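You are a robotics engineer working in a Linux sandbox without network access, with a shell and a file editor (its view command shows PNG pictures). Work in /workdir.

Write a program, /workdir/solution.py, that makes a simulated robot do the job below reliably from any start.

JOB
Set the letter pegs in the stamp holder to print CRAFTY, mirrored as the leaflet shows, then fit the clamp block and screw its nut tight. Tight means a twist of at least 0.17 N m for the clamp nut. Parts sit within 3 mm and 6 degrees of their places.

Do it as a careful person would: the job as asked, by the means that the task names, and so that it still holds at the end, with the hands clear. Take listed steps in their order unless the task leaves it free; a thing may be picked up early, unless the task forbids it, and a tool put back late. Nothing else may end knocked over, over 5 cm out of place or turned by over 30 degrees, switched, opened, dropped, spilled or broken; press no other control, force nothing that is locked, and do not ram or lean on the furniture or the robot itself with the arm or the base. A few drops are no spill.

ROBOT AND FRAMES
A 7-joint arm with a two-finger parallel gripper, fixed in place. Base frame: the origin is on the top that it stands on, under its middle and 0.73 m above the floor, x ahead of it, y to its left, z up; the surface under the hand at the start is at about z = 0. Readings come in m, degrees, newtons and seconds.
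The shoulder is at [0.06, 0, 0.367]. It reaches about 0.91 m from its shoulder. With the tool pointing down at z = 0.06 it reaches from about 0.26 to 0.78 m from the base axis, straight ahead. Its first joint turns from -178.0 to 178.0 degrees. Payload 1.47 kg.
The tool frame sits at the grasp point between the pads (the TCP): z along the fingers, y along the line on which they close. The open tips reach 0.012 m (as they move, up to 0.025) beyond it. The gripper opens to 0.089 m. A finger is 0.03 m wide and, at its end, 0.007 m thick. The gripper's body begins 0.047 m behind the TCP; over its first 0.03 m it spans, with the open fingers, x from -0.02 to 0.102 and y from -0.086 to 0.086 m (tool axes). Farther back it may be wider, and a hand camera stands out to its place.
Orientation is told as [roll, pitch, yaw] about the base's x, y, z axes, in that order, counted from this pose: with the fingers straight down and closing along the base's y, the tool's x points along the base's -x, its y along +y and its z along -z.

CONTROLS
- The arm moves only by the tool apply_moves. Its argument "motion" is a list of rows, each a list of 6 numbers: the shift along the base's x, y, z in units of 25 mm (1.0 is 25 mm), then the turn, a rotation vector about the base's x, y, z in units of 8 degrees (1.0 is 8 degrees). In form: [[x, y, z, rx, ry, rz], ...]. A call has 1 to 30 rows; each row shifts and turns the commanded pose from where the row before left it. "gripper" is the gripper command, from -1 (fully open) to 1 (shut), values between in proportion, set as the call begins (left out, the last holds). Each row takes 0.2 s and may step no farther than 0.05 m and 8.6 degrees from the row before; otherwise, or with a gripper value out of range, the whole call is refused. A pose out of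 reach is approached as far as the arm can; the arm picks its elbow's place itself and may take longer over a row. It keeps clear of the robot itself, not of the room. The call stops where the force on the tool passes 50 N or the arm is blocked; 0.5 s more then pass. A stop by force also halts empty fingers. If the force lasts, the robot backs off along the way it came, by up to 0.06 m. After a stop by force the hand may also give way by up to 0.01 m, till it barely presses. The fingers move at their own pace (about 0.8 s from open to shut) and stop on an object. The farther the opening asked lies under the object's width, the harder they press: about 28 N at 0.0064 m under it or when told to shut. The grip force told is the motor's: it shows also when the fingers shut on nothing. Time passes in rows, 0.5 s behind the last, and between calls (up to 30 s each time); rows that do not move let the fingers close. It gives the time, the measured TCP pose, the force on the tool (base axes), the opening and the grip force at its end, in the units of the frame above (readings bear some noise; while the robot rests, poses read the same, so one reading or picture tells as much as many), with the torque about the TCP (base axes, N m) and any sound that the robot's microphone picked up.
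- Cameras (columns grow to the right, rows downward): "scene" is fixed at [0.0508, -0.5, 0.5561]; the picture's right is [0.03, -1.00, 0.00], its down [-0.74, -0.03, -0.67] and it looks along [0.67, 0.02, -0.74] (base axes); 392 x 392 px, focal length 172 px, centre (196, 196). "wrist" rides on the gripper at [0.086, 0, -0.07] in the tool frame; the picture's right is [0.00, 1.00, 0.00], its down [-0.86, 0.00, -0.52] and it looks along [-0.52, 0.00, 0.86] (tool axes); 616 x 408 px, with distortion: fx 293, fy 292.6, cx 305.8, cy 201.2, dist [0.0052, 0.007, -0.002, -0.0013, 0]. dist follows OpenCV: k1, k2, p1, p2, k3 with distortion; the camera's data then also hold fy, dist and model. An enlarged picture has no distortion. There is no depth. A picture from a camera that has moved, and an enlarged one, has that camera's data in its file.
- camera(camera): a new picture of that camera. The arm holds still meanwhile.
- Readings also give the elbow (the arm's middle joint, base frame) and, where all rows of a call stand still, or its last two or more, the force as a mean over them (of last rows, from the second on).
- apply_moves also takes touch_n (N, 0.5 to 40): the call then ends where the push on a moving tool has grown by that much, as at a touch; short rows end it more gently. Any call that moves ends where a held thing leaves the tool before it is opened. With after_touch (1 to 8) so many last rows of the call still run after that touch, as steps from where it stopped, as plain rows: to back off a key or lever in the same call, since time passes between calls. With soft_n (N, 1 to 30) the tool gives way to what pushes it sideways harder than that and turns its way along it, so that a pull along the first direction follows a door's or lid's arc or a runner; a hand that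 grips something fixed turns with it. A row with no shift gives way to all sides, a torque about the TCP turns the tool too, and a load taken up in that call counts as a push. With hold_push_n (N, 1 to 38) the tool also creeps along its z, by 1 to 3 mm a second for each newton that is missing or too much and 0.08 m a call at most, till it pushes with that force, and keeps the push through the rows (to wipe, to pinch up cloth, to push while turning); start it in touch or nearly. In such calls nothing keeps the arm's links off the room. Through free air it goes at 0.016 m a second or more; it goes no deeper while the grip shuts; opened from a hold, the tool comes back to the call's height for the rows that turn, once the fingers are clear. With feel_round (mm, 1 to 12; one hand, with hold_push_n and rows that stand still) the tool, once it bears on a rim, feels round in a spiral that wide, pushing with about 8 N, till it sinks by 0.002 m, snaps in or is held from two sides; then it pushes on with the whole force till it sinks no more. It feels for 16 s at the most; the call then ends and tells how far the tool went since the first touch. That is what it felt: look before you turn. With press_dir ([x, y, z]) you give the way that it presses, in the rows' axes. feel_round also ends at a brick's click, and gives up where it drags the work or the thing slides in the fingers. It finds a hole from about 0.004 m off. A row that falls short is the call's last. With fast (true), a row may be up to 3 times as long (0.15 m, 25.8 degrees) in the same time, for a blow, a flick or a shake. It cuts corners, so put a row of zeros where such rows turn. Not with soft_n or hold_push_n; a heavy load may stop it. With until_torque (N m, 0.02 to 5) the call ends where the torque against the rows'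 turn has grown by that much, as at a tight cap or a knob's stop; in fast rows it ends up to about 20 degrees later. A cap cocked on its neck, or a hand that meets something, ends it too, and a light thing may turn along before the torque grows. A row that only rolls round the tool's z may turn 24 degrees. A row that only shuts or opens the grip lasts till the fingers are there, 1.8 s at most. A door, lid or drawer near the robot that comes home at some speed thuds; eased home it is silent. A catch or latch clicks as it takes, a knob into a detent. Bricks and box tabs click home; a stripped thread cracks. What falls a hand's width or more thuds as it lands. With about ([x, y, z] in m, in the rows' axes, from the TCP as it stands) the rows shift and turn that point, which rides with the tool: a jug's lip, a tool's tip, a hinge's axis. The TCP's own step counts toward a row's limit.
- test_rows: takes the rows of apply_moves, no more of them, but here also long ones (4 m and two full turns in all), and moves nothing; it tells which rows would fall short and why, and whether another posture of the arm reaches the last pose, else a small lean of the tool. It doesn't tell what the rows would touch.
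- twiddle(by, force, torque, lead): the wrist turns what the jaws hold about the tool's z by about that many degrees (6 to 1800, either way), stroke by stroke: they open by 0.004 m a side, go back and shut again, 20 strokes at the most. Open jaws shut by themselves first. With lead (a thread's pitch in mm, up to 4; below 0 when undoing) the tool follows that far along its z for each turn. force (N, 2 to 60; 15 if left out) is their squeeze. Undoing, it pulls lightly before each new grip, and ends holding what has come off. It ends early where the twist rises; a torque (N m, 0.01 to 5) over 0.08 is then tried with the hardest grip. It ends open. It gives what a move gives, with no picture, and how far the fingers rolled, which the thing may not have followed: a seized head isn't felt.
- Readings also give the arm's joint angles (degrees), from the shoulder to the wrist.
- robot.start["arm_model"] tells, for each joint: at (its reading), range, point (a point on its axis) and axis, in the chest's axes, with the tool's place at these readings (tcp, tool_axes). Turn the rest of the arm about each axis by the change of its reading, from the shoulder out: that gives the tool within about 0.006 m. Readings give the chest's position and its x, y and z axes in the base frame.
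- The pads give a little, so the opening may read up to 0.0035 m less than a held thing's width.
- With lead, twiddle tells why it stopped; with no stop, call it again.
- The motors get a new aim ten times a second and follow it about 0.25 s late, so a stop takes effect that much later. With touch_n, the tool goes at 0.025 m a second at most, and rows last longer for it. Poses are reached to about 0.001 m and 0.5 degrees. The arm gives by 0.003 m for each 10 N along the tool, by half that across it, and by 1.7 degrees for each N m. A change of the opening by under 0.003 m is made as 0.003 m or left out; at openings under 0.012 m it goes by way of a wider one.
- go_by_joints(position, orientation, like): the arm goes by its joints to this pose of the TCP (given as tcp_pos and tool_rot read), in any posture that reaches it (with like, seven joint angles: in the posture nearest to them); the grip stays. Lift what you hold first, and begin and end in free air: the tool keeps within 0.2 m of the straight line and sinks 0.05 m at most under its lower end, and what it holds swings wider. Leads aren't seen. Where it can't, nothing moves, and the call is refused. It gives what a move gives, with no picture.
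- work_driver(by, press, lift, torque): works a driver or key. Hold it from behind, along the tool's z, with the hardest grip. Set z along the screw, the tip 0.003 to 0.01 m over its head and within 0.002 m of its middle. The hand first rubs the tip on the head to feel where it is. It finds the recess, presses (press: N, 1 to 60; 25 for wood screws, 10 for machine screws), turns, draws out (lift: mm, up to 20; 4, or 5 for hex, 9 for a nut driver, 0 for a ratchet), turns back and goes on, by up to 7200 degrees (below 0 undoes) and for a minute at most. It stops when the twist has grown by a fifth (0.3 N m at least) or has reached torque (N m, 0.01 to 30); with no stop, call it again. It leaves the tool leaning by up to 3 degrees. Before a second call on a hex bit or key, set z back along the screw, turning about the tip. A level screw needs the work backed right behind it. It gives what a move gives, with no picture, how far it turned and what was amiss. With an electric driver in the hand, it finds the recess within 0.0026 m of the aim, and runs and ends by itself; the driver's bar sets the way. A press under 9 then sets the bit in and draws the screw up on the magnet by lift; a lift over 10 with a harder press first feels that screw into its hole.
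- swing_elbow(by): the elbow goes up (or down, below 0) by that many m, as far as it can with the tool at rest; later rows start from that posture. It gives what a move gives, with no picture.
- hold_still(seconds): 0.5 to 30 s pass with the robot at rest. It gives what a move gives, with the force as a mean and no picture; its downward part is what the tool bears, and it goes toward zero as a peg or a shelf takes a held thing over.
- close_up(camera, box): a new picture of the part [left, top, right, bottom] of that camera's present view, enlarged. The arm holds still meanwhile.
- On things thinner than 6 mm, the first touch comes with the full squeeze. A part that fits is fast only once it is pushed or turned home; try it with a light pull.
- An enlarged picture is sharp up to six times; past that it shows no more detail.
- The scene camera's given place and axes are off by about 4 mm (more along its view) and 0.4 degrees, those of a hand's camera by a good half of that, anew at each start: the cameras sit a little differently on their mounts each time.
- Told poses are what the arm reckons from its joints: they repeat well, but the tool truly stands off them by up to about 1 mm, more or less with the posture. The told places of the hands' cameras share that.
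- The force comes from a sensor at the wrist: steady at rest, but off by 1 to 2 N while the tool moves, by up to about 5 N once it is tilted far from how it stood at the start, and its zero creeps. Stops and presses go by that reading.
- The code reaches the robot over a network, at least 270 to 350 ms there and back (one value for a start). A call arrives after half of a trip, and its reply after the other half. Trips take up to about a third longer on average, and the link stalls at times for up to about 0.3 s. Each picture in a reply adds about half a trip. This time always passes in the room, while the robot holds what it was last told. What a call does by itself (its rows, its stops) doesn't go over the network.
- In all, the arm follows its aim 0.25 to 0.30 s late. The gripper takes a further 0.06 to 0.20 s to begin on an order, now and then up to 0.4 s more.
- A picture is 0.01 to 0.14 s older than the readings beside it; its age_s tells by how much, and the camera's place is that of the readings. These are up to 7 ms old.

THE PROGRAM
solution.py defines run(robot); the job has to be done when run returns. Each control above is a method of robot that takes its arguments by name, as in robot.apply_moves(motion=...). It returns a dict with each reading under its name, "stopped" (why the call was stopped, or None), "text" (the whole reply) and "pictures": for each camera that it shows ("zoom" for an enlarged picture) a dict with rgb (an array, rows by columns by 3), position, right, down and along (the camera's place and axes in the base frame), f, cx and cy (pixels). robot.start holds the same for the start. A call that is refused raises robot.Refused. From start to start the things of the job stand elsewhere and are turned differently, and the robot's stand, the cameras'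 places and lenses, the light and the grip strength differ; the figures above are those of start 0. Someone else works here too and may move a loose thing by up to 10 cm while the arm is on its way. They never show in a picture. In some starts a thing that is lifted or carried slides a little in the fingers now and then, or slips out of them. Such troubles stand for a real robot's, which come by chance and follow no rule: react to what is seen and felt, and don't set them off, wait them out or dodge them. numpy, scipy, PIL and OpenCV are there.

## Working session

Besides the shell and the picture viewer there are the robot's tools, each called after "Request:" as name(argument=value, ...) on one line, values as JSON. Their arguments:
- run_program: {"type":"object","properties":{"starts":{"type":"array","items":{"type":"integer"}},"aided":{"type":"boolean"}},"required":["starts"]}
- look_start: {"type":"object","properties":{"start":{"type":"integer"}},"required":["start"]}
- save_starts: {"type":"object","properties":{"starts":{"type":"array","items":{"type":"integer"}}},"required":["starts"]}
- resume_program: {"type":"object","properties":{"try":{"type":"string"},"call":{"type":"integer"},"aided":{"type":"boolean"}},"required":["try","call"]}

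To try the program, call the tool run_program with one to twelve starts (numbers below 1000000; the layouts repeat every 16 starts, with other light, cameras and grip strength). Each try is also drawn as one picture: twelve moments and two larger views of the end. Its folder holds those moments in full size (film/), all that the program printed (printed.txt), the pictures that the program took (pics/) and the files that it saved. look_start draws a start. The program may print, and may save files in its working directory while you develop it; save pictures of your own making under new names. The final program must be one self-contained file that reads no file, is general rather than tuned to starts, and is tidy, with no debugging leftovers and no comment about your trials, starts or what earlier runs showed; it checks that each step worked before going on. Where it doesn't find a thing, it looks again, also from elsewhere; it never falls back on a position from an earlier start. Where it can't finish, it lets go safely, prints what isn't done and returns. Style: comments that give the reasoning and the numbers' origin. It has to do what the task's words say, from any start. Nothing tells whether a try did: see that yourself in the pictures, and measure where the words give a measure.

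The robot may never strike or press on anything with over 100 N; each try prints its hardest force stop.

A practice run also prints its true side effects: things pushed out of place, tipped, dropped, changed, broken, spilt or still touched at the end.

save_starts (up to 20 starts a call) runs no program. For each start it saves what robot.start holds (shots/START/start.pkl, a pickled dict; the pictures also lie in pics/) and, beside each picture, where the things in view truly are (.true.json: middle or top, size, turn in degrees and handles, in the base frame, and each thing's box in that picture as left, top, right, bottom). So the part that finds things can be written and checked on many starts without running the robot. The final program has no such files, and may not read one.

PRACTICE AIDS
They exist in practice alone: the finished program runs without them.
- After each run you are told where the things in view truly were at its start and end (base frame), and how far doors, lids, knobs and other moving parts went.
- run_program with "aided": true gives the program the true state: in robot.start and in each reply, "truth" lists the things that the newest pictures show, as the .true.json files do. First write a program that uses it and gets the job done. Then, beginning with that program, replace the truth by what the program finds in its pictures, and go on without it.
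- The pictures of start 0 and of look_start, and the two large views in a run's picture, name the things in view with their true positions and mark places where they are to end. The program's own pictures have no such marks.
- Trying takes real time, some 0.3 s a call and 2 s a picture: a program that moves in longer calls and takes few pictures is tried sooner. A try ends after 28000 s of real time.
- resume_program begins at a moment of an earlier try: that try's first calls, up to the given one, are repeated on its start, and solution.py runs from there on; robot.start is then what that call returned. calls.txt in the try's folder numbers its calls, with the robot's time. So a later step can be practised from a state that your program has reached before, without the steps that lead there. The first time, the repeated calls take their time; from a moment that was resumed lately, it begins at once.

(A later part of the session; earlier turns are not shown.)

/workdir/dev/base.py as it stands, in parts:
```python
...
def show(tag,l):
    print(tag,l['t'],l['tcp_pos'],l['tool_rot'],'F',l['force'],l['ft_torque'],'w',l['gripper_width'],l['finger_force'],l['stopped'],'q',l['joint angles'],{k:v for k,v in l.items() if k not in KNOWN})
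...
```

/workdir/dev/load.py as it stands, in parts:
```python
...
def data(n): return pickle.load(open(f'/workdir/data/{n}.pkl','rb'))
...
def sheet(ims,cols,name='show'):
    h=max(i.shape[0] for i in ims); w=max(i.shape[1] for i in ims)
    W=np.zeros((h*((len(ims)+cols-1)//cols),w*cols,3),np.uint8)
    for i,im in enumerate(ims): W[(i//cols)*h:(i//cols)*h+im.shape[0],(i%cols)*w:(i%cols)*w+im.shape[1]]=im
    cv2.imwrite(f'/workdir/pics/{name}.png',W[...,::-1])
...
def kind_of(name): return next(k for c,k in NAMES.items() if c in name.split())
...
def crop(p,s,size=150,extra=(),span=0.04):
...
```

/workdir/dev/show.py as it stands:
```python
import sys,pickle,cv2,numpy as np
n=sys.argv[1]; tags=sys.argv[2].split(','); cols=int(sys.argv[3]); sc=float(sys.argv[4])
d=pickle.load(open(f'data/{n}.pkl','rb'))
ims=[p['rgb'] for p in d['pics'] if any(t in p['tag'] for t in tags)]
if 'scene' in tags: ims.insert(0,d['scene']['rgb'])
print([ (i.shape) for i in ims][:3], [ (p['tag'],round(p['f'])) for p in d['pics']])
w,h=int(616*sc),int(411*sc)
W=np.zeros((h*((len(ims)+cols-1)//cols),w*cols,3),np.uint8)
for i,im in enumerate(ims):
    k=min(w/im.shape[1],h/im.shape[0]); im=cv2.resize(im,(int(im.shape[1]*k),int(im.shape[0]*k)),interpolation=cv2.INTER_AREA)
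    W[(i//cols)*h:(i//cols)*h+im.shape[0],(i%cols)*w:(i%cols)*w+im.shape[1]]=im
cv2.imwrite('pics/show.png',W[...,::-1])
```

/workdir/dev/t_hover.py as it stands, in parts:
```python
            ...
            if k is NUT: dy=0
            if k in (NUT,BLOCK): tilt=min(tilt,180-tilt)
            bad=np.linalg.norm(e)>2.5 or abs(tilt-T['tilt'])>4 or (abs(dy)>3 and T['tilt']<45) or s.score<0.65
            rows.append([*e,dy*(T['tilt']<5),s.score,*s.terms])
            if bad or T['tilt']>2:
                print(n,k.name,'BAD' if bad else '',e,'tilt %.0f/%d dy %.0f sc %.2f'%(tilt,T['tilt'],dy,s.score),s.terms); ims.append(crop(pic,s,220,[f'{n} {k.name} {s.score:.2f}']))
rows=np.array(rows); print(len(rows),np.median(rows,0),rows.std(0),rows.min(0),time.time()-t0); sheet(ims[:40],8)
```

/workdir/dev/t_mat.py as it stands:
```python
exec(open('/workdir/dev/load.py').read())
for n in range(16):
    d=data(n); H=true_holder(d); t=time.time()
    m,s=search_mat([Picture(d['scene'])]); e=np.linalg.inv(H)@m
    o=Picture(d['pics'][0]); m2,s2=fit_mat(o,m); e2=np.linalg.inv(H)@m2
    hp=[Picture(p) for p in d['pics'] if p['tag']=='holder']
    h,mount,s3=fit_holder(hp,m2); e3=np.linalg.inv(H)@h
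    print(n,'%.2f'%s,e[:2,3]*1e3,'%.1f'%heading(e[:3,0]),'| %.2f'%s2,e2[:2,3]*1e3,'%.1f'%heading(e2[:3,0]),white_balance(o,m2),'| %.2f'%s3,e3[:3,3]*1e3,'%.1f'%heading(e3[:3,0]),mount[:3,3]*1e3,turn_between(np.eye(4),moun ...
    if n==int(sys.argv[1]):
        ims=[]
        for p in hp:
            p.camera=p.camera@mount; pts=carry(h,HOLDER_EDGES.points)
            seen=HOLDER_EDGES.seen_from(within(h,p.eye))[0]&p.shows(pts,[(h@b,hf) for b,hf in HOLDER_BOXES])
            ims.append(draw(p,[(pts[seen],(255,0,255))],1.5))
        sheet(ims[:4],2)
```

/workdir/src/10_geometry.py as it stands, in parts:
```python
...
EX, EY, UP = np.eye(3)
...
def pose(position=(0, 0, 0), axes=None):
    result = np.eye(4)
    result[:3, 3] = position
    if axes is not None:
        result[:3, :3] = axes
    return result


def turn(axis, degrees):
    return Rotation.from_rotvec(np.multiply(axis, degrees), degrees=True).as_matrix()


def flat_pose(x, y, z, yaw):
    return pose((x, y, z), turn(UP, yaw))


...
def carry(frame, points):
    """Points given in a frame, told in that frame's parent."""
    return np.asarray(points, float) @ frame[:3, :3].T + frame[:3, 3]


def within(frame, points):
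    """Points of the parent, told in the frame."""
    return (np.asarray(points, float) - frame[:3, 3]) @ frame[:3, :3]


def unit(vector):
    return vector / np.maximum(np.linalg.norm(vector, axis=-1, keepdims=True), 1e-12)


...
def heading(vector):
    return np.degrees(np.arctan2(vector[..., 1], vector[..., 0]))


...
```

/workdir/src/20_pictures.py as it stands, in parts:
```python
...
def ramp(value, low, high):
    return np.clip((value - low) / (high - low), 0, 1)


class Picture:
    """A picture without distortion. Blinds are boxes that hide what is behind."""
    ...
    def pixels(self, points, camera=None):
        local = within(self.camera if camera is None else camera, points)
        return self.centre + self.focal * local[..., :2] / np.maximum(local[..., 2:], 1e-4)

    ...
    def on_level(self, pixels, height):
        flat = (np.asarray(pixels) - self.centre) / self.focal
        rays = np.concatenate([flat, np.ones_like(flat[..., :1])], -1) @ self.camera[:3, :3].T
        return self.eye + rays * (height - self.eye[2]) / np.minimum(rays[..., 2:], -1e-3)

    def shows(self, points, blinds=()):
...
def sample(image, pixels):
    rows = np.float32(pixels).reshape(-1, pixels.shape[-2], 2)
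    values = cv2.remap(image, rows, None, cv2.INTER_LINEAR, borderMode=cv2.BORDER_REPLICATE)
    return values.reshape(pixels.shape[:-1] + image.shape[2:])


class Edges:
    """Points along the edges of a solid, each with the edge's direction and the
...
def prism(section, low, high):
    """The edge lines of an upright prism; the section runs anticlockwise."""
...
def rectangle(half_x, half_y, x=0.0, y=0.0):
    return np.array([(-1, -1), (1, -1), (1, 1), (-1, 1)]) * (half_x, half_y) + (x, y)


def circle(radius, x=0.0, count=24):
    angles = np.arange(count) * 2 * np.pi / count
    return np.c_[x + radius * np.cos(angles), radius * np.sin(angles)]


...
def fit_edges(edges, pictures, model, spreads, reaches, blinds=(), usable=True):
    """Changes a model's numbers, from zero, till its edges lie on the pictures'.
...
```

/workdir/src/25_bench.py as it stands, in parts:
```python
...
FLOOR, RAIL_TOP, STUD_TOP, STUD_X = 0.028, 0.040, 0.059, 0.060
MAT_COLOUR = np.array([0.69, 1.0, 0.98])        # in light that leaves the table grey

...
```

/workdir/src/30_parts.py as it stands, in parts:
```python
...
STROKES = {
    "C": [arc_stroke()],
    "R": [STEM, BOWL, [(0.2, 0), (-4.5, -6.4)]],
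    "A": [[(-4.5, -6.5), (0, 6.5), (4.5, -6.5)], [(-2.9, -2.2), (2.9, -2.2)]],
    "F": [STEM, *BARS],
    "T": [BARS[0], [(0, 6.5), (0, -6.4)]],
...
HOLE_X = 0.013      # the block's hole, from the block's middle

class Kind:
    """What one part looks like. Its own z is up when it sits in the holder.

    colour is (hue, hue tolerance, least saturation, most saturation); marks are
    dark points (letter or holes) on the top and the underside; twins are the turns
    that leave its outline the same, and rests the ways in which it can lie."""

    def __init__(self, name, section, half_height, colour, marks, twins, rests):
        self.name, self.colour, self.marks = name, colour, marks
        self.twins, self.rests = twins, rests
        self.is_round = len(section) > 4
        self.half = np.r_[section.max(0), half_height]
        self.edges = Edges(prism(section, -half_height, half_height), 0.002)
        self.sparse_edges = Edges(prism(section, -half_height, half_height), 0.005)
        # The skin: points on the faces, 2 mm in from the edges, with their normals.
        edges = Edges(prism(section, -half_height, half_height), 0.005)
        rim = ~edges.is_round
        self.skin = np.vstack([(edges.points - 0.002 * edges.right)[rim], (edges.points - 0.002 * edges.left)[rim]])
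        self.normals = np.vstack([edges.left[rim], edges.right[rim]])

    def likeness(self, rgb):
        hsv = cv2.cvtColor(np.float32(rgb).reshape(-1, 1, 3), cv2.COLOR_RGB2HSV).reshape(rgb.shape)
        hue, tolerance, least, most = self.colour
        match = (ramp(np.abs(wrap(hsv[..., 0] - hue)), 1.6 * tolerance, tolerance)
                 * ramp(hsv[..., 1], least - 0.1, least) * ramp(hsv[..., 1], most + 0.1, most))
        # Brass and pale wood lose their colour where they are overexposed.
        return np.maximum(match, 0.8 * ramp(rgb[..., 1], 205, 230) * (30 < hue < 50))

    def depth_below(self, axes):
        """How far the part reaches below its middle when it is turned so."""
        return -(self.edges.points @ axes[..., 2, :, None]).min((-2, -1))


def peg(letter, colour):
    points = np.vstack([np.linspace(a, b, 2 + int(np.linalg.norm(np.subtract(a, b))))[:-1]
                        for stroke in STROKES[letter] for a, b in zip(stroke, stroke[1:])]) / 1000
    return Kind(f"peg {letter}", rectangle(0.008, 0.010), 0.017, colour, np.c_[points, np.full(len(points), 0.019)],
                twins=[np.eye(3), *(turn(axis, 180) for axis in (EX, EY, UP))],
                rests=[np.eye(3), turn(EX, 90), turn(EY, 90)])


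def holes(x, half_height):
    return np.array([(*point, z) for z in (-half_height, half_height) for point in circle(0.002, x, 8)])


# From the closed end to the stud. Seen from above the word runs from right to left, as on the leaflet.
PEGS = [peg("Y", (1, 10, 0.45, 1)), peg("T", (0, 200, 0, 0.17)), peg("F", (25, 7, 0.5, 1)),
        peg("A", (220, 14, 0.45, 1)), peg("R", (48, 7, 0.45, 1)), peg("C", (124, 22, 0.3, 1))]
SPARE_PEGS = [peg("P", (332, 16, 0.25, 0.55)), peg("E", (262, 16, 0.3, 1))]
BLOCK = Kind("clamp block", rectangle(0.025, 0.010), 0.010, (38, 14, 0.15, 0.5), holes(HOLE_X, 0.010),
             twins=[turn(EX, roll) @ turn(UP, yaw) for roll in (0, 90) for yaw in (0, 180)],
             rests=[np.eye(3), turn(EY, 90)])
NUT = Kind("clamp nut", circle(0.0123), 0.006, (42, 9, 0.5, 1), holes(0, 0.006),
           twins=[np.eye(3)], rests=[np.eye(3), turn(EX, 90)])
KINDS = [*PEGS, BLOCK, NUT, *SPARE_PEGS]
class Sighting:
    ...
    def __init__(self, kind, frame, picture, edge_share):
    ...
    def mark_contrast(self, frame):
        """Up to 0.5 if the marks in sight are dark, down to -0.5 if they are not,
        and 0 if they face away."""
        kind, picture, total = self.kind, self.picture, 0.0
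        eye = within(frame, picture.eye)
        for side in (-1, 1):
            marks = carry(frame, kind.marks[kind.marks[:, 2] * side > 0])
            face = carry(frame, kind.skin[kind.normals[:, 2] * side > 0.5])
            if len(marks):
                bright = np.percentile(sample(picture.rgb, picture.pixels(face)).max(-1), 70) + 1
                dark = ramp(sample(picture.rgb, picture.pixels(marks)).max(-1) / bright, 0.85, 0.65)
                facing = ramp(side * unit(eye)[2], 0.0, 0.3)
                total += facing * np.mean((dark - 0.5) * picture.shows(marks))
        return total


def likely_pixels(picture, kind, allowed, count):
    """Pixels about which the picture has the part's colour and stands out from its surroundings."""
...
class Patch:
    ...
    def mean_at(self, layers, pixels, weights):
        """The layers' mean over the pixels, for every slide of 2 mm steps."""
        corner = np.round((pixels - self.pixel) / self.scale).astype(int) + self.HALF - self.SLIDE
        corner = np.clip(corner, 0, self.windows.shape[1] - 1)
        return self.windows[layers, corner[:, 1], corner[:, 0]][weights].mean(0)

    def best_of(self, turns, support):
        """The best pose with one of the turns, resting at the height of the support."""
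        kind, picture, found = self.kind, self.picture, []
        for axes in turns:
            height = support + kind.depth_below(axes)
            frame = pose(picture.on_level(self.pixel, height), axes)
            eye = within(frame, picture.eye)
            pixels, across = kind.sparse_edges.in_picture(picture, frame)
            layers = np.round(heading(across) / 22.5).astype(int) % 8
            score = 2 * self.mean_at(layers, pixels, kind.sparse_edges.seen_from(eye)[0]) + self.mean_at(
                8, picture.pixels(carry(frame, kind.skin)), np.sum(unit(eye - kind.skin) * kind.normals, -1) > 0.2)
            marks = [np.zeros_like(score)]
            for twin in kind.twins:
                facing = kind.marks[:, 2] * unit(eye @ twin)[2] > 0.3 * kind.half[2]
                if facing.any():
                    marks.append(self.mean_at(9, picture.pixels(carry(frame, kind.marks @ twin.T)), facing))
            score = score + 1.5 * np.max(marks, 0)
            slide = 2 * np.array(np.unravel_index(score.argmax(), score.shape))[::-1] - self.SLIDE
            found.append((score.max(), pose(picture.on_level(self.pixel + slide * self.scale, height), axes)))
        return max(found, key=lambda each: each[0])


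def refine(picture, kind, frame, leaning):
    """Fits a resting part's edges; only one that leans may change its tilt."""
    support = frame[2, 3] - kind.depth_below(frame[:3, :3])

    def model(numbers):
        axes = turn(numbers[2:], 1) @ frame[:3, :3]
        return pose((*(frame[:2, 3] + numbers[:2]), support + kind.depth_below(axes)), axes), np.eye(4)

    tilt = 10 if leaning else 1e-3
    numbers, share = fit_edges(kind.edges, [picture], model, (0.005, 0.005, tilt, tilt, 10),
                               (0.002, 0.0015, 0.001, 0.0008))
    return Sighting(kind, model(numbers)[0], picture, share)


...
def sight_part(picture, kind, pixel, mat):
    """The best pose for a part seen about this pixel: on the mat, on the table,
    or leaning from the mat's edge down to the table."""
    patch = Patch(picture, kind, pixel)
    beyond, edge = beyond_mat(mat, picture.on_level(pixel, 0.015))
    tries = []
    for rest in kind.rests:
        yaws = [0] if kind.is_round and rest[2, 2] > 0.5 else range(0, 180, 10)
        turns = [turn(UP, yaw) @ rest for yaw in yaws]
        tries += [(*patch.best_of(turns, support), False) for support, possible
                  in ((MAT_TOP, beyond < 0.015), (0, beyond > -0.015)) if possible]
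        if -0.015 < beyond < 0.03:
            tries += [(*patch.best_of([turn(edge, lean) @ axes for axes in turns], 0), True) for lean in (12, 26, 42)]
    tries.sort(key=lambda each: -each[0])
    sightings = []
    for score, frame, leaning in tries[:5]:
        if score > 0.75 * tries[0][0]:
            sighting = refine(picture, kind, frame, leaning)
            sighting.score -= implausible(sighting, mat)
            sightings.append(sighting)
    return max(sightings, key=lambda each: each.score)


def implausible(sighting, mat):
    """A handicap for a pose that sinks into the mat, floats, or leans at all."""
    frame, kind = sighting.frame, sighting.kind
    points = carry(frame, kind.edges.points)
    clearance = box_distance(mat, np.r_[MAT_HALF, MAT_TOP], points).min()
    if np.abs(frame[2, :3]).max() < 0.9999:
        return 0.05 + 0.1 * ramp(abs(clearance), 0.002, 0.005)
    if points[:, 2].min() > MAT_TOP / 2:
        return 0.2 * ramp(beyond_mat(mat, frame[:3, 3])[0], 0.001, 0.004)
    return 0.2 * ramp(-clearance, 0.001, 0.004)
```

```bash
cd /workdir && python3 - <<'EOF'
s=open('src/30_parts.py').read()
s=s.replace("def __init__(self, name, section, half_height, colour, marks, twins, rests):","def __init__(self, name, section, half_height, colour, marks, twins, rests, relief=()):")
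s=s.replace('''        self.sparse_edges =''','''        self.edges_from_above = Edges([*prism(section, -half_height, half_height), *relief], 0.002)
        self.sparse_edges =''')
a=s.index('def peg(letter'); b=s.index('def holes')
s=s[:a]+'''def peg(letter, colour):
    """A peg of 16 x 20 x 34 mm with its letter, 2.7 mm wide and 2 mm high, on top."""
    pieces = []
    for stroke in STROKES[letter]:
        for a, b in zip(stroke, stroke[1:]):
            points = np.linspace((*a, 19), (*b, 19), 1 + round(np.linalg.norm(np.subtract(a, b)) / 1.5)) / 1000
            pieces += zip(points, points[1:])
    marks, relief = np.mean(pieces, 1), []
    for a, b in pieces + [piece[::-1] for piece in pieces]:
        out = unit(np.cross(b - a, UP))
        a, b = a + 0.00135 * out, b + 0.00135 * out
        if np.linalg.norm(marks - (a + b) / 2, axis=1).min() > 0.0013:
            relief += [(a, b, out, UP, True), (a - 0.002 * UP, b - 0.002 * UP, out, -UP, True)]
    return Kind(f"peg {letter}", rectangle(0.008, 0.010), 0.017, colour, marks, relief=relief,
                twins=[np.eye(3), *(turn(axis, 180) for axis in (EX, EY, UP))],
                rests=[np.eye(3), turn(EX, 90), turn(EY, 90)])


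'''+s[b:]
a=s.index('            marks = [np.zeros_like'); b=s.index('        return max(found')
s=s[:a]+'''            for twin in kind.twins:
                facing = kind.marks[:, 2] * unit(eye @ twin)[2] > 0.3 * kind.half[2]
                marks = picture.pixels(carry(frame, kind.marks @ twin.T))
                total = score + (1.5 * self.mean_at(9, marks, facing) if facing.any() else 0)
                slide = 2 * np.array(np.unravel_index(total.argmax(), total.shape))[::-1] - self.SLIDE
                found.append((total.max(), pose(picture.on_level(self.pixel + slide * self.scale, height), axes @ twin)))
'''+s[b:]
s=s.replace('''    numbers, share = fit_edges(kind.edges, [picture], model, (0.005, 0.005, tilt, tilt, 10),
                               (0.002, 0.0015, 0.001, 0.0008))''','''    edges = kind.edges_from_above if unit(within(frame, picture.eye))[2] > 0.3 else kind.edges
    numbers, share = fit_edges(edges, [picture], model, (0.005, 0.005, tilt, tilt, 10),
                               (0.003, 0.002, 0.0015, 0.001, 0.0008))''')
open('src/30_parts.py','w').write(s)
EOF
python3 dev/t_hover.py
```

```text
1 peg Y  [-1.72  0.21  0.  ] tilt 90/90 dy -0 sc 0.75 [0.81 1.   0.   0.01 1.  ]
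2 clamp block  [0.61 0.4  0.  ] tilt 90/90 dy -1 sc 0.78 [ 0.89  1.    0.05 -0.01  1.  ]
3 peg A  [-0.63 -0.43  0.  ] tilt 90/90 dy 180 sc 0.67 [0.67 1.   0.   0.01 1.  ]
4 peg R BAD [-0.46 -0.82  2.  ] tilt 90/90 dy -143 sc 0.62 [0.51 0.89 0.   0.24 1.  ]
7 clamp nut BAD [ 1.87 -0.01  2.65] tilt 42/41 dy 0 sc 0.72 [0.69 0.8  0.   0.5  1.  ]
7 clamp block  [-0.78  0.32 -1.02] tilt 7/8 dy 0 sc 0.81 [0.77 0.99 0.07 0.5  1.  ]
8 peg C  [-0.35 -0.26  0.  ] tilt 90/90 dy 179 sc 0.74 [0.8 1.  0.  0.  1. ]
11 peg A BAD [1.06 1.04 0.  ] tilt 90/90 dy 47 sc 0.59 [0.64 0.81 0.   0.   1.  ]
11 clamp nut  [-0.58 -0.25  1.23] tilt 11/12 dy 0 sc 0.80 [0.81 0.87 0.   0.5  1.  ]
12 peg C  [0.21 0.1  0.  ] tilt 90/90 dy 156 sc 0.66 [0.66 0.98 0.   0.   1.  ]
12 peg R  [-0.41 -0.55  0.  ] tilt 90/90 dy 155 sc 0.68 [0.69 1.   0.   0.   1.  ]
13 clamp block BAD [-0.   -1.99  0.87] tilt 2/0 dy -2 sc 0.59 [0.56 0.97 0.05 0.5  1.  ]
13 clamp nut BAD [-0.64 -2.51  0.  ] tilt 0/0 dy 0 sc 0.83 [0.8  0.79 0.   0.5  1.  ]
13 peg F BAD [ 1.54 -2.51  0.  ] tilt 90/90 dy -1 sc 0.68 [0.55 0.75 0.   0.5  1.  ]
14 peg A BAD [2.51 1.   3.02] tilt 80/90 dy 175 sc 0.71 [0.75 1.   0.   0.5  1.  ]
160 [-0.07 -0.22  0.   -0.06  0.9   0.84  0.96  0.    0.5   1.  ] [0.71 0.67 0.38 0.51 0.08 0.1  0.07 0.09 0.11 0.  ] [-2.02 -2.51 -1.02 -1.58  0.59  0.51  0.65  0.   -0.01  1.  ] 9.734715223312378
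```

View /workdir/pics/show.png

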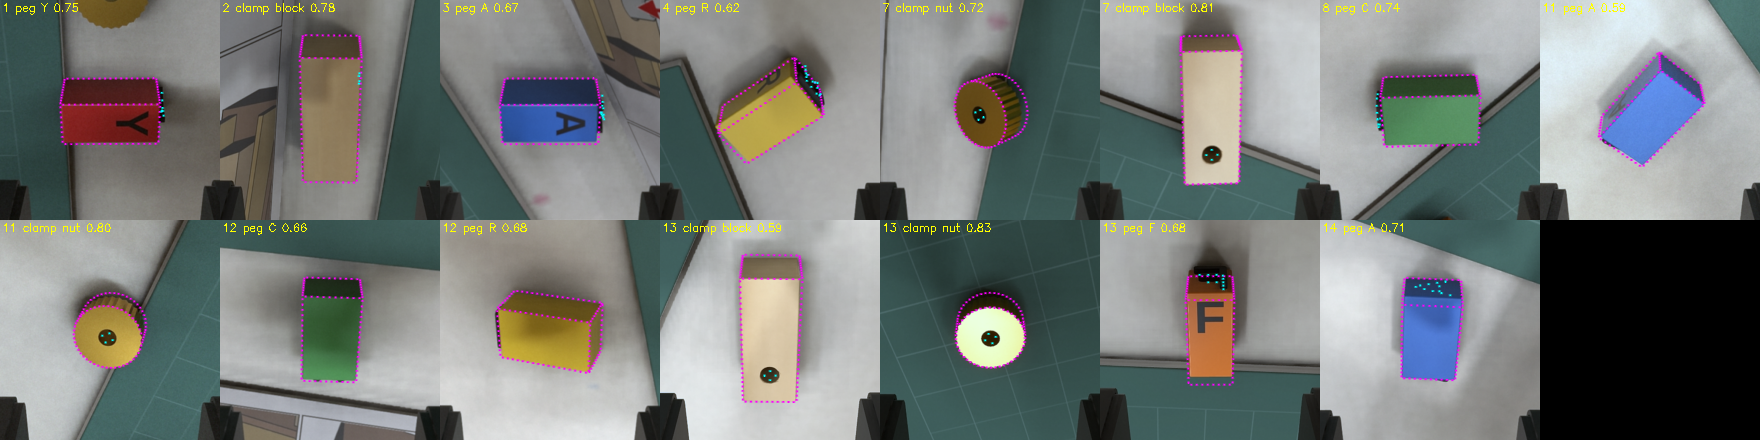

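```bash
cd /workdir && python3 - <<'EOF'
s=open('src/30_parts.py').read()
s=s.replace('''            for twin in kind.twins:
                facing = kind.marks[:, 2] * unit(eye @ twin)[2] > 0.3 * kind.half[2]
                marks = picture.pixels(carry(frame, kind.marks @ twin.T))
                total = score + (1.5 * self.mean_at(9, marks, facing) if facing.any() else 0)
''','''            for twin in kind.twins:
                # On an upright face, shade would pass for a mark.
                on_top = kind.marks[:, 2] * (axes @ twin)[2, 2] > 0.7 * kind.half[2]
                marks = picture.pixels(carry(frame, kind.marks @ twin.T))
                total = score + (1.5 * self.mean_at(9, marks, on_top) if on_top.any() else 0)
''')
s=s.replace("if unit(within(frame, picture.eye))[2] > 0.3 else","if frame[2, 2] > 0.7 else")
s=s.replace(".max(-1), 70) + 1",".max(-1), 60) + 1")
open('src/30_parts.py','w').write(s)
s=open('dev/t_hover.py').read()
s=s.replace("crop(pic,s,220,[f'{n} {k.name} {s.score:.2f}'])","crop(pic,s,360,[f'{n} {k.name} {s.score:.2f}'],0.03)").replace("sheet(ims[:40],8)","sheet(ims[:40],5)")
open('dev/t_hover.py','w').write(s)
EOF
python3 dev/t_hover.py
```

```text
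1 peg Y  [-1.72  0.21  0.  ] tilt 90/90 dy -0 sc 0.75 [0.81 1.   0.   0.01 1.  ]
2 clamp block  [0.61 0.4  0.  ] tilt 90/90 dy -1 sc 0.78 [ 0.89  1.    0.05 -0.01  1.  ]
3 peg A  [-0.63 -0.43  0.  ] tilt 90/90 dy -0 sc 0.67 [0.67 1.   0.   0.   1.  ]
4 peg R BAD [1.71 0.76 0.  ] tilt 90/90 dy 136 sc 0.56 [0.54 0.89 0.   0.   1.  ]
7 clamp nut BAD [ 1.87 -0.01  2.65] tilt 42/41 dy 0 sc 0.72 [0.69 0.8  0.   0.5  1.  ]
7 clamp block  [-0.78  0.32 -1.02] tilt 7/8 dy 0 sc 0.81 [0.77 0.99 0.07 0.5  1.  ]
8 peg C  [-0.35 -0.26  0.  ] tilt 90/90 dy 179 sc 0.74 [0.8 1.  0.  0.  1. ]
11 peg A BAD [1.16 1.07 0.  ] tilt 90/90 dy -100 sc 0.62 [0.68 0.8  0.   0.   1.  ]
11 clamp nut  [-0.58 -0.25  1.23] tilt 11/12 dy 0 sc 0.80 [0.81 0.87 0.   0.5  1.  ]
12 peg C  [0.18 0.1  0.  ] tilt 90/90 dy -23 sc 0.80 [0.93 0.98 0.   0.   1.  ]
12 peg R  [-0.41 -0.55  0.  ] tilt 90/90 dy 155 sc 0.68 [0.69 1.   0.   0.   1.  ]
13 clamp block BAD [-0.   -1.99  0.87] tilt 2/0 dy -2 sc 0.59 [0.56 0.97 0.05 0.5  1.  ]
13 clamp nut BAD [-0.64 -2.51  0.  ] tilt 0/0 dy 0 sc 0.83 [0.8  0.79 0.   0.5  1.  ]
13 peg F BAD [-1.09 -2.53  0.  ] tilt 90/90 dy 0 sc 0.79 [0.63 0.98 0.   0.5  1.  ]
14 peg A  [-0.62 -0.07  0.  ] tilt 90/90 dy 69 sc 0.85 [1. 1. 0. 0. 1.]
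160 [-0.09 -0.22  0.   -0.06  0.9   0.85  0.96  0.    0.5   1.  ] [0.69 0.67 0.25 0.51 0.08 0.09 0.07 0.09 0.12 0.  ] [-2.02 -2.53 -1.02 -1.58  0.56  0.54  0.65  0.   -0.01  1.  ] 9.79333233833313
```

View /workdir/pics/show.png

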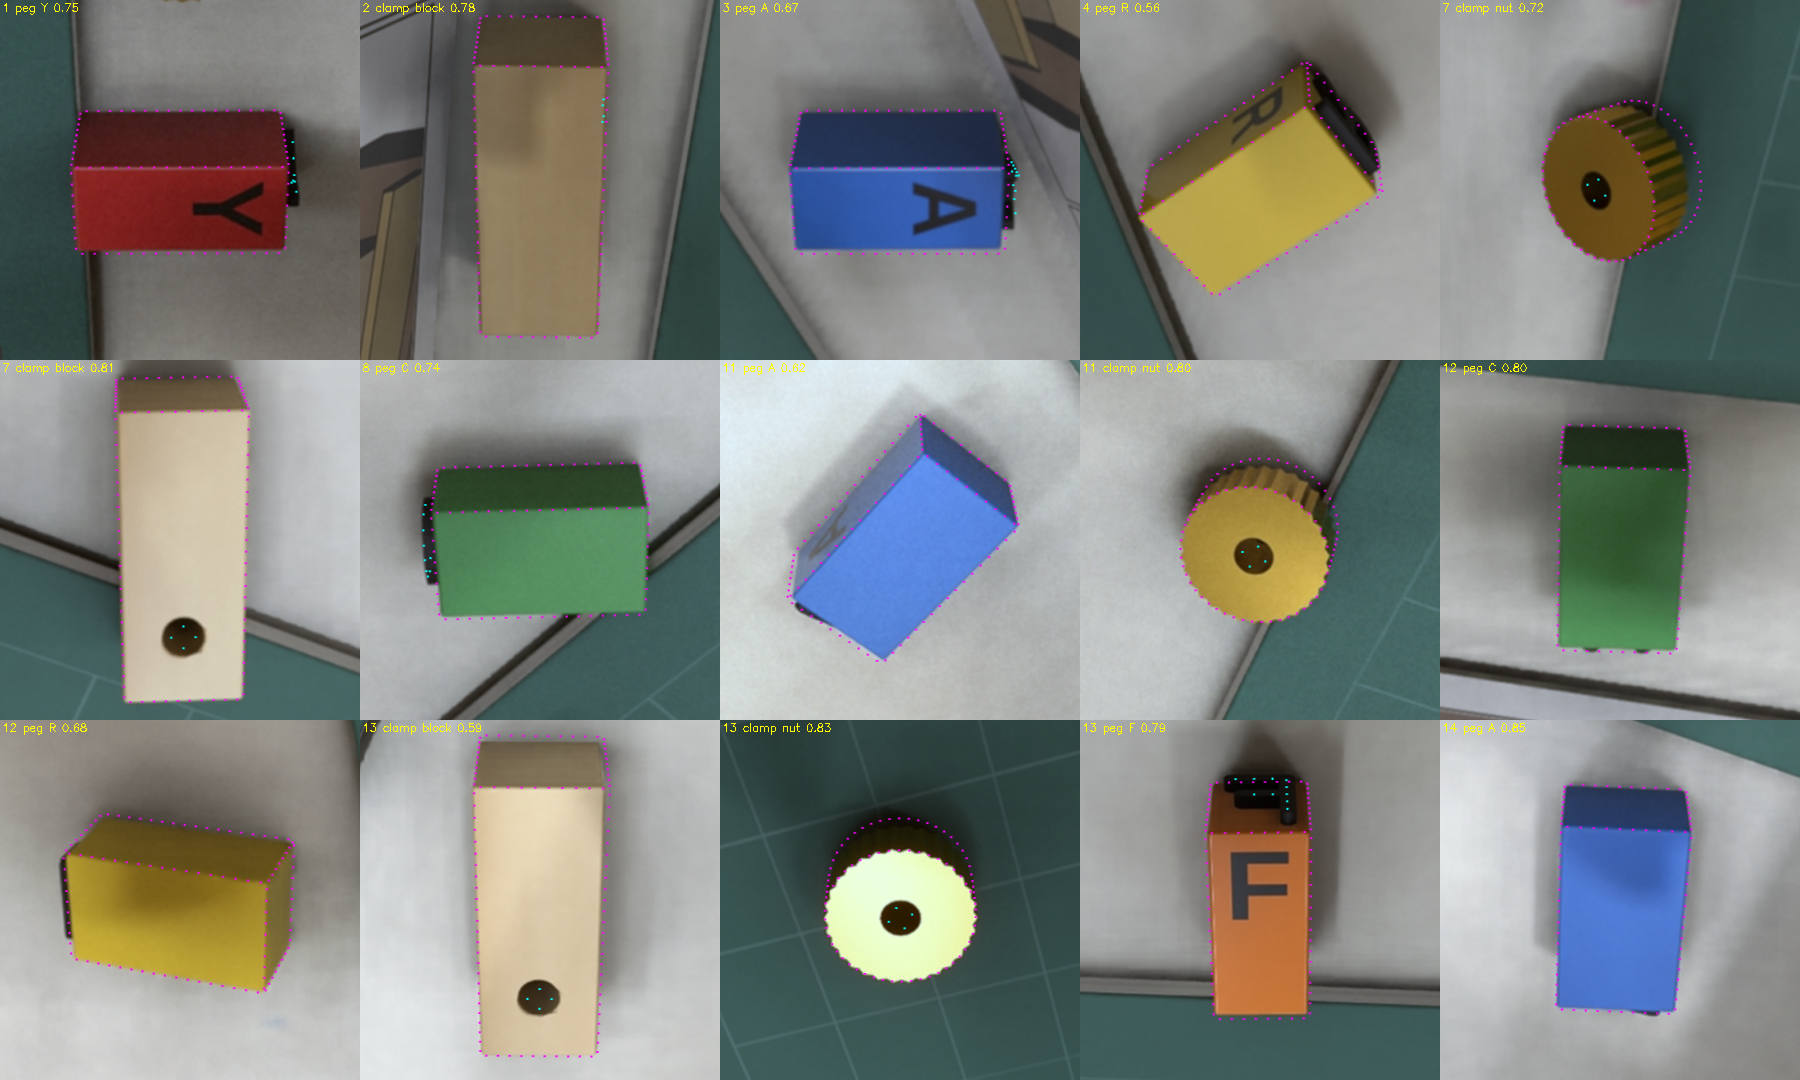

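```bash
cd /workdir && cat > dev/t_size.py <<'EOF'
exec(open('/workdir/dev/load.py').read())
C=pickle.load(open('/workdir/data/calib.pkl','rb')); res={}; err={}
for n in range(16):
    d=data(n); h,mount,g=C[n]; mat=h.copy(); mat[2,3]=0; E=[]
    for p in d['pics']:
        if 'peg' in p['tag'] or 'clamp' in p['tag']:
            k=kind_of(p['tag']); T=d['truth'][p['tag']]; pic=Picture(p,mount,g); c=np.array(T['centre'])
            px=likely_pixels(pic,k,lambda q:np.linalg.norm(q-c,axis=-1)<0.035,1)
            s=sight_part(pic,k,px[0],mat); 
            e=carry(s.frame,(0,0,0.001 if 'peg' in k.name else 0))-c
            E.append([*(e@p['tool'][:3,:3])[:2],*e[:2]])
            if T['tilt']>2: continue
            def model(x): return s.frame@np.array([[1+x[3]/k.half[0],0,0,x[0]],[0,1+x[4]/k.half[1],0,x[1]],[0,0,1+x[5]/k.half[2],0],[0,0,0,1]])@pose(axes=turn(UP,x[2])),np.eye(4)
            x,sh=fit_edges(k.edges,[pic],model,(.002,.002,2,.001,.001,.003),(.004 if k is NUT else .001,.002 if k is NUT else .001,.0008,.0008))
            res.setdefault(k.name[:7] if 'clamp' in k.name else 'peg',[]).append([*x[3:]*1e3,sh])
    E=np.array(E)*1e3; print(n,'tool-frame mean',E[:,:2].mean(0),'base mean',E[:,2:].mean(0),'sd',E.std(0))
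for k,v in res.items(): print(k,np.median(v,0),np.std(v,0))
EOF
python3 dev/t_size.py; python3 dev/t_mat.py 13 | sed -n 14p; python3 - <<'EOF'
import cv2
im=cv2.imread('/workdir/pics/show.png'); cv2.imwrite('/workdir/pics/show.png',cv2.resize(im,None,fx=0.8,fy=0.8,interpolation=cv2.INTER_AREA))
EOF
```

```text
0 tool-frame mean [0.21 0.04] base mean [-0.3  -0.16] sd [0.34 0.27 0.26 0.23]
1 tool-frame mean [-0.04  0.2 ] base mean [-0.6  -0.22] sd [0.72 0.36 0.41 0.34]
2 tool-frame mean [ 0.06 -0.13] base mean [ 0.94 -0.13] sd [0.45 0.9  0.18 0.38]
3 tool-frame mean [ 0.39 -1.07] base mean [-1.08 -0.47] sd [0.7  0.53 0.63 0.53]
4 tool-frame mean [ 0.09 -0.73] base mean [0.74 0.29] sd [0.51 0.39 0.46 0.34]
5 tool-frame mean [0.16 0.71] base mean [-0.72 -0.32] sd [0.34 0.44 0.42 0.23]
6 tool-frame mean [0.49 0.85] base mean [-0.39 -0.84] sd [0.22 0.21 0.36 0.27]
7 tool-frame mean [0.05 0.26] base mean [ 0.01 -0.11] sd [0.76 0.18 0.78 0.22]
8 tool-frame mean [-0.18 -0.13] base mean [-0.01  0.02] sd [0.29 0.29 0.34 0.32]
9 tool-frame mean [ 0.73 -0.67] base mean [-0.45 -0.84] sd [0.32 0.25 0.41 0.29]
10 tool-frame mean [-0.16  0.37] base mean [ 0.47 -0.22] sd [0.34 0.51 0.34 0.4 ]
11 tool-frame mean [0.08 0.04] base mean [0.17 0.48] sd [0.45 0.63 0.44 0.4 ]
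12 tool-frame mean [-0.14 -0.11] base mean [0.12 0.  ] sd [0.3  0.25 0.26 0.33]
13 tool-frame mean [ 0.3  -2.11] base mean [ 0.06 -2.16] sd [0.66 0.28 0.58 0.24]
14 tool-frame mean [-0.57 -0.06] base mean [-0.59  0.17] sd [0.3  0.18 0.23 0.13]
15 tool-frame mean [0.46 0.31] base mean [ 0.41 -0.17] sd [0.36 0.23 0.45 0.29]
peg [-0.22 -0.14 -0.27  0.97] [0.08 0.09 0.21 0.07]
clamp b [-0.21 -0.15 -0.31  0.96] [0.1  0.07 0.12 0.06]
clamp n [ 0.05  0.06 -1.39  0.93] [0.11 0.09 0.82 0.05]
13 0.68 [-5. -2.] -0.0 | 0.99 [ 2.   -3.49] -0.1 [0.92 1.01 1.19] | 0.86 [-0.37  1.56 -0.69] -0.5 [-0.22  3.27  4.65] [0.09 0.15 0.57] 0.2s
```

View /workdir/pics/show.png

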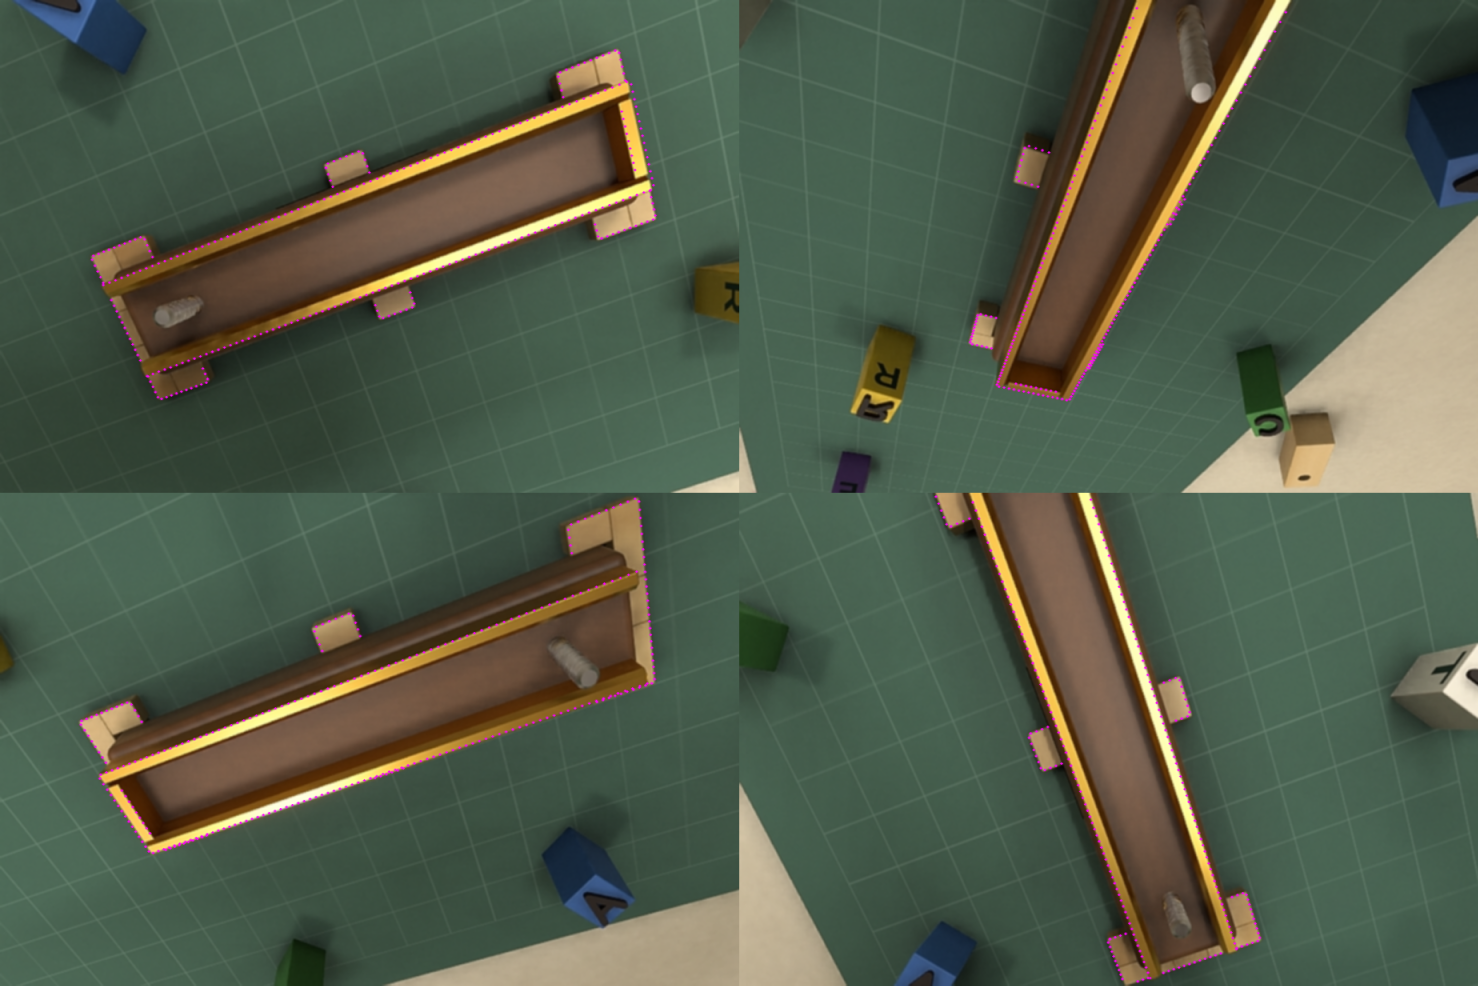

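```bash
cd /workdir && python3 - <<'EOF'
s=open('src/30_parts.py').read()
a=s.index('class Kind'); b=s.index('    def likeness')
s=s[:a]+'''class Kind:
    """What one part looks like. Its own z is up when it sits in the holder.

    colour is (hue, hue tolerance, least saturation, most saturation); marks are
    dark points (letter or holes) on the top and the underside; twins are the turns
    that leave its outline the same, and rests the ways in which it can lie; the
    relief (edge lines) is what stands out from its body on one end."""

    def __init__(self, name, section, half_height, colour, marks, twins, rests, relief=()):
        self.name, self.colour, self.marks, self.twins, self.rests = name, colour, marks, twins, rests
        self.is_round = len(section) > 4
        self.half = np.r_[section.max(0), half_height]
        # Rounded edges put the outline 0.2 mm inside the box.
        body = prism(section - 0.0002 * np.sign(section), 0.0002 - half_height, half_height - 0.0002)
        self.edges, self.sparse_edges = Edges(body, 0.002), Edges(body, 0.005)
        self.all_edges = Edges([*body, *relief], 0.002)
        self.hull = np.vstack([Edges(prism(section, -half_height, half_height), 0.002).points, self.all_edges.points])
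        self.relief_side = np.sign(self.hull[:, 2].max() + self.hull[:, 2].min()) if relief else 0
        # The skin: points on the faces, 2 mm in from the edges, with their normals.
        rim = self.sparse_edges
        self.skin = np.vstack([(rim.points - 0.002 * way)[~rim.is_round] for way in (rim.right, rim.left)])
        self.normals = np.vstack([way[~rim.is_round] for way in (rim.left, rim.right)])

'''+s[b:]
s=s.replace("return -(self.edges.points @ axes[..., 2, :, None]).min((-2, -1))","return -(self.hull @ axes[2]).min()")
s=s.replace('''def holes(x, half_height):
    return np.array([(*point, z) for z in (-half_height, half_height) for point in circle(0.002, x, 8)])
''','''def holes(x, *heights):
    return np.array([(*point, z) for z in heights for point in circle(0.002, x, 8)])
''')
s=s.replace("holes(HOLE_X, 0.010)","holes(HOLE_X, -0.010, 0.010)")
s=s.replace('''NUT = Kind("clamp nut", circle(0.0123), 0.006, (42, 9, 0.5, 1), holes(0, 0.006),
           twins=[np.eye(3)], rests=[np.eye(3), turn(EX, 90)])''','''# A knurled disc, 9 mm thick, on a hub of 3 mm.
NUT = Kind("clamp nut", circle(0.0125), 0.0045, (42, 9, 0.5, 1), holes(0, -0.0075, 0.0045),
           twins=[np.eye(3)], rests=[turn(EX, roll) for roll in (0, 90, 180, 270)],
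           relief=prism(circle(0.007), -0.0075, -0.0045)[1::3])''')
s=s.replace("edges = kind.edges_from_above if frame[2, 2] > 0.7 else kind.edges","edges = kind.all_edges if frame[2, 2] * kind.relief_side > 0.7 else kind.edges")
s=s.replace("rest[2, 2] > 0.5","abs(rest[2, 2]) > 0.5")
s=s.replace("facing = ramp(side * unit(eye)[2], 0.0, 0.3)","facing = ramp(side * unit(eye - side * kind.half[2] * UP)[2], 0.3, 0.42)")
s=s.replace("points = carry(frame, kind.edges.points)\n    clearance","points = carry(frame, kind.hull)\n    clearance")
open('src/30_parts.py','w').write(s)
s=open('dev/t_hover.py').read()
s=s.replace("(0,0,0.001 if 'peg' in k.name else 0)","(0,0,0.001 if 'peg' in k.name else -0.0015*(k is NUT))").replace("if k in (NUT,BLOCK)","if k is BLOCK").replace("if bad or T['tilt']>2:","if bad:")
open('dev/t_hover.py','w').write(s)
EOF
python3 dev/t_hover.py
cat >> src/25_bench.py <<'EOF'


def find_leaflet(pictures, mat):
    """The pose of the leaflet's foot: the first long, straight edge beyond the mat."""
    along, away = np.arange(-0.36, 0.36, 0.004), np.arange(0.142, 0.26, 0.001)
    grid = np.stack([*np.meshgrid(along, away), np.zeros((len(away), len(along)))], -1)
    contrast = np.zeros(grid.shape[:2], np.float32)
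    for picture in pictures:
        points = carry(mat, grid)
        light = np.log(sample(picture.rgb, picture.pixels(points)).mean(-1) + 20)
        contrast = np.maximum(contrast, ramp(np.abs(np.gradient(light, axis=0)), 0.01, 0.04) * picture.shows(points))
    found = []
    for yaw in np.arange(-10, 10.1, 0.5):
        rows = np.arange(len(away))[:, None] + along * np.tan(np.radians(yaw)) / 0.001
        straight = sample(np.float32(contrast), np.stack(np.broadcast_arrays(np.arange(len(along)), rows), -1))
        share = cv2.blur(straight, (int(2 * LEAFLET_HALF / 0.004), 1), borderType=cv2.BORDER_CONSTANT)
        for row in np.flatnonzero(share.max(1) > 0.6)[:1]:
            column = share[row:row + 3].max(0).argmax()
            found.append((share[row:row + 3].max() - 20 * away[row], yaw, along[column], away[row]))
    if not found:
        return None
    _, yaw, x, y = max(found)
    return mat @ flat_pose(0, y, 0, yaw) @ pose((x, 0, 0))
EOF
sed -i 's/^MAT_COLOUR = /LEAFLET_HALF = 0.21\nMAT_COLOUR = /' src/25_bench.py
cat > dev/t_leaf.py <<'EOF'
exec(open('/workdir/dev/load.py').read())
C=pickle.load(open('/workdir/data/calib.pkl','rb'))
for n in range(16):
    d=data(n); h,mount,g=C[n]; mat=h.copy(); mat[2,3]=0
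    pics=[Picture(p,mount,g) for p in d['pics'] if p['tag']=='survey']
    t=time.time(); L=find_leaflet(pics,mat); T=d['truth']['stamp leaflet']; TL=flat_pose(*T['centre'][:2],0,T['yaw'])
    if L is None: print(n,None); continue
    e=np.linalg.inv(TL)@L; print(n,e[:2,3]*1e3,'%.1f'%heading(e[:3,0]),'%.2fs'%(time.time()-t))
EOF
python3 dev/t_leaf.py
```

```text
13 clamp nut BAD [-0.53 -2.48  0.  ] tilt 0/0 dy 0 sc 0.90 [0.94 0.76 0.   0.5  1.  ]
13 peg F BAD [-1.5  -2.61  0.  ] tilt 90/90 dy -0 sc 0.90 [0.88 0.98 0.   0.4  1.  ]
160 [-0.09 -0.18  0.   -0.09  0.94  0.95  0.95  0.    0.5   1.  ] [0.69 0.69 0.07 0.41 0.05 0.05 0.07 0.09 0.12 0.  ] [-1.94 -2.61 -0.51 -1.45  0.75  0.72  0.64  0.    0.    1.  ] 9.086112976074219
0 [  0.38 -99.4 ] 0.4 0.02s
1 [  3.83 -99.94] -0.2 0.02s
2 [ -0.75 -96.84] -0.2 0.02s
3 [  -2.86 -101.17] -0.2 0.02s
4 [  2.39 -98.81] 0.3 0.02s
5 [  -1.31 -101.64] 0.3 0.02s
6 [   1.2  -101.57] 0.4 0.02s
7 [   1.21 -100.05] -0.2 0.02s
8 [  1.77 -99.92] -0.5 0.02s
9 [  2.91 -99.36] 0.3 0.02s
10 None
11 [  2.56 -98.73] -0.5 0.02s
12 [  -1.04 -100.47] -0.4 0.02s
13 [ -1.59 -99.64] -0.5 0.02s
14 [  5.54 -98.39] 0.7 0.02s
15 [  -1.32 -100.12] -0.3 0.02s
```

```bash
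cd /workdir && python3 dev/show.py 10 survey 4 0.6 >/dev/null
```

```text
(no output)
```

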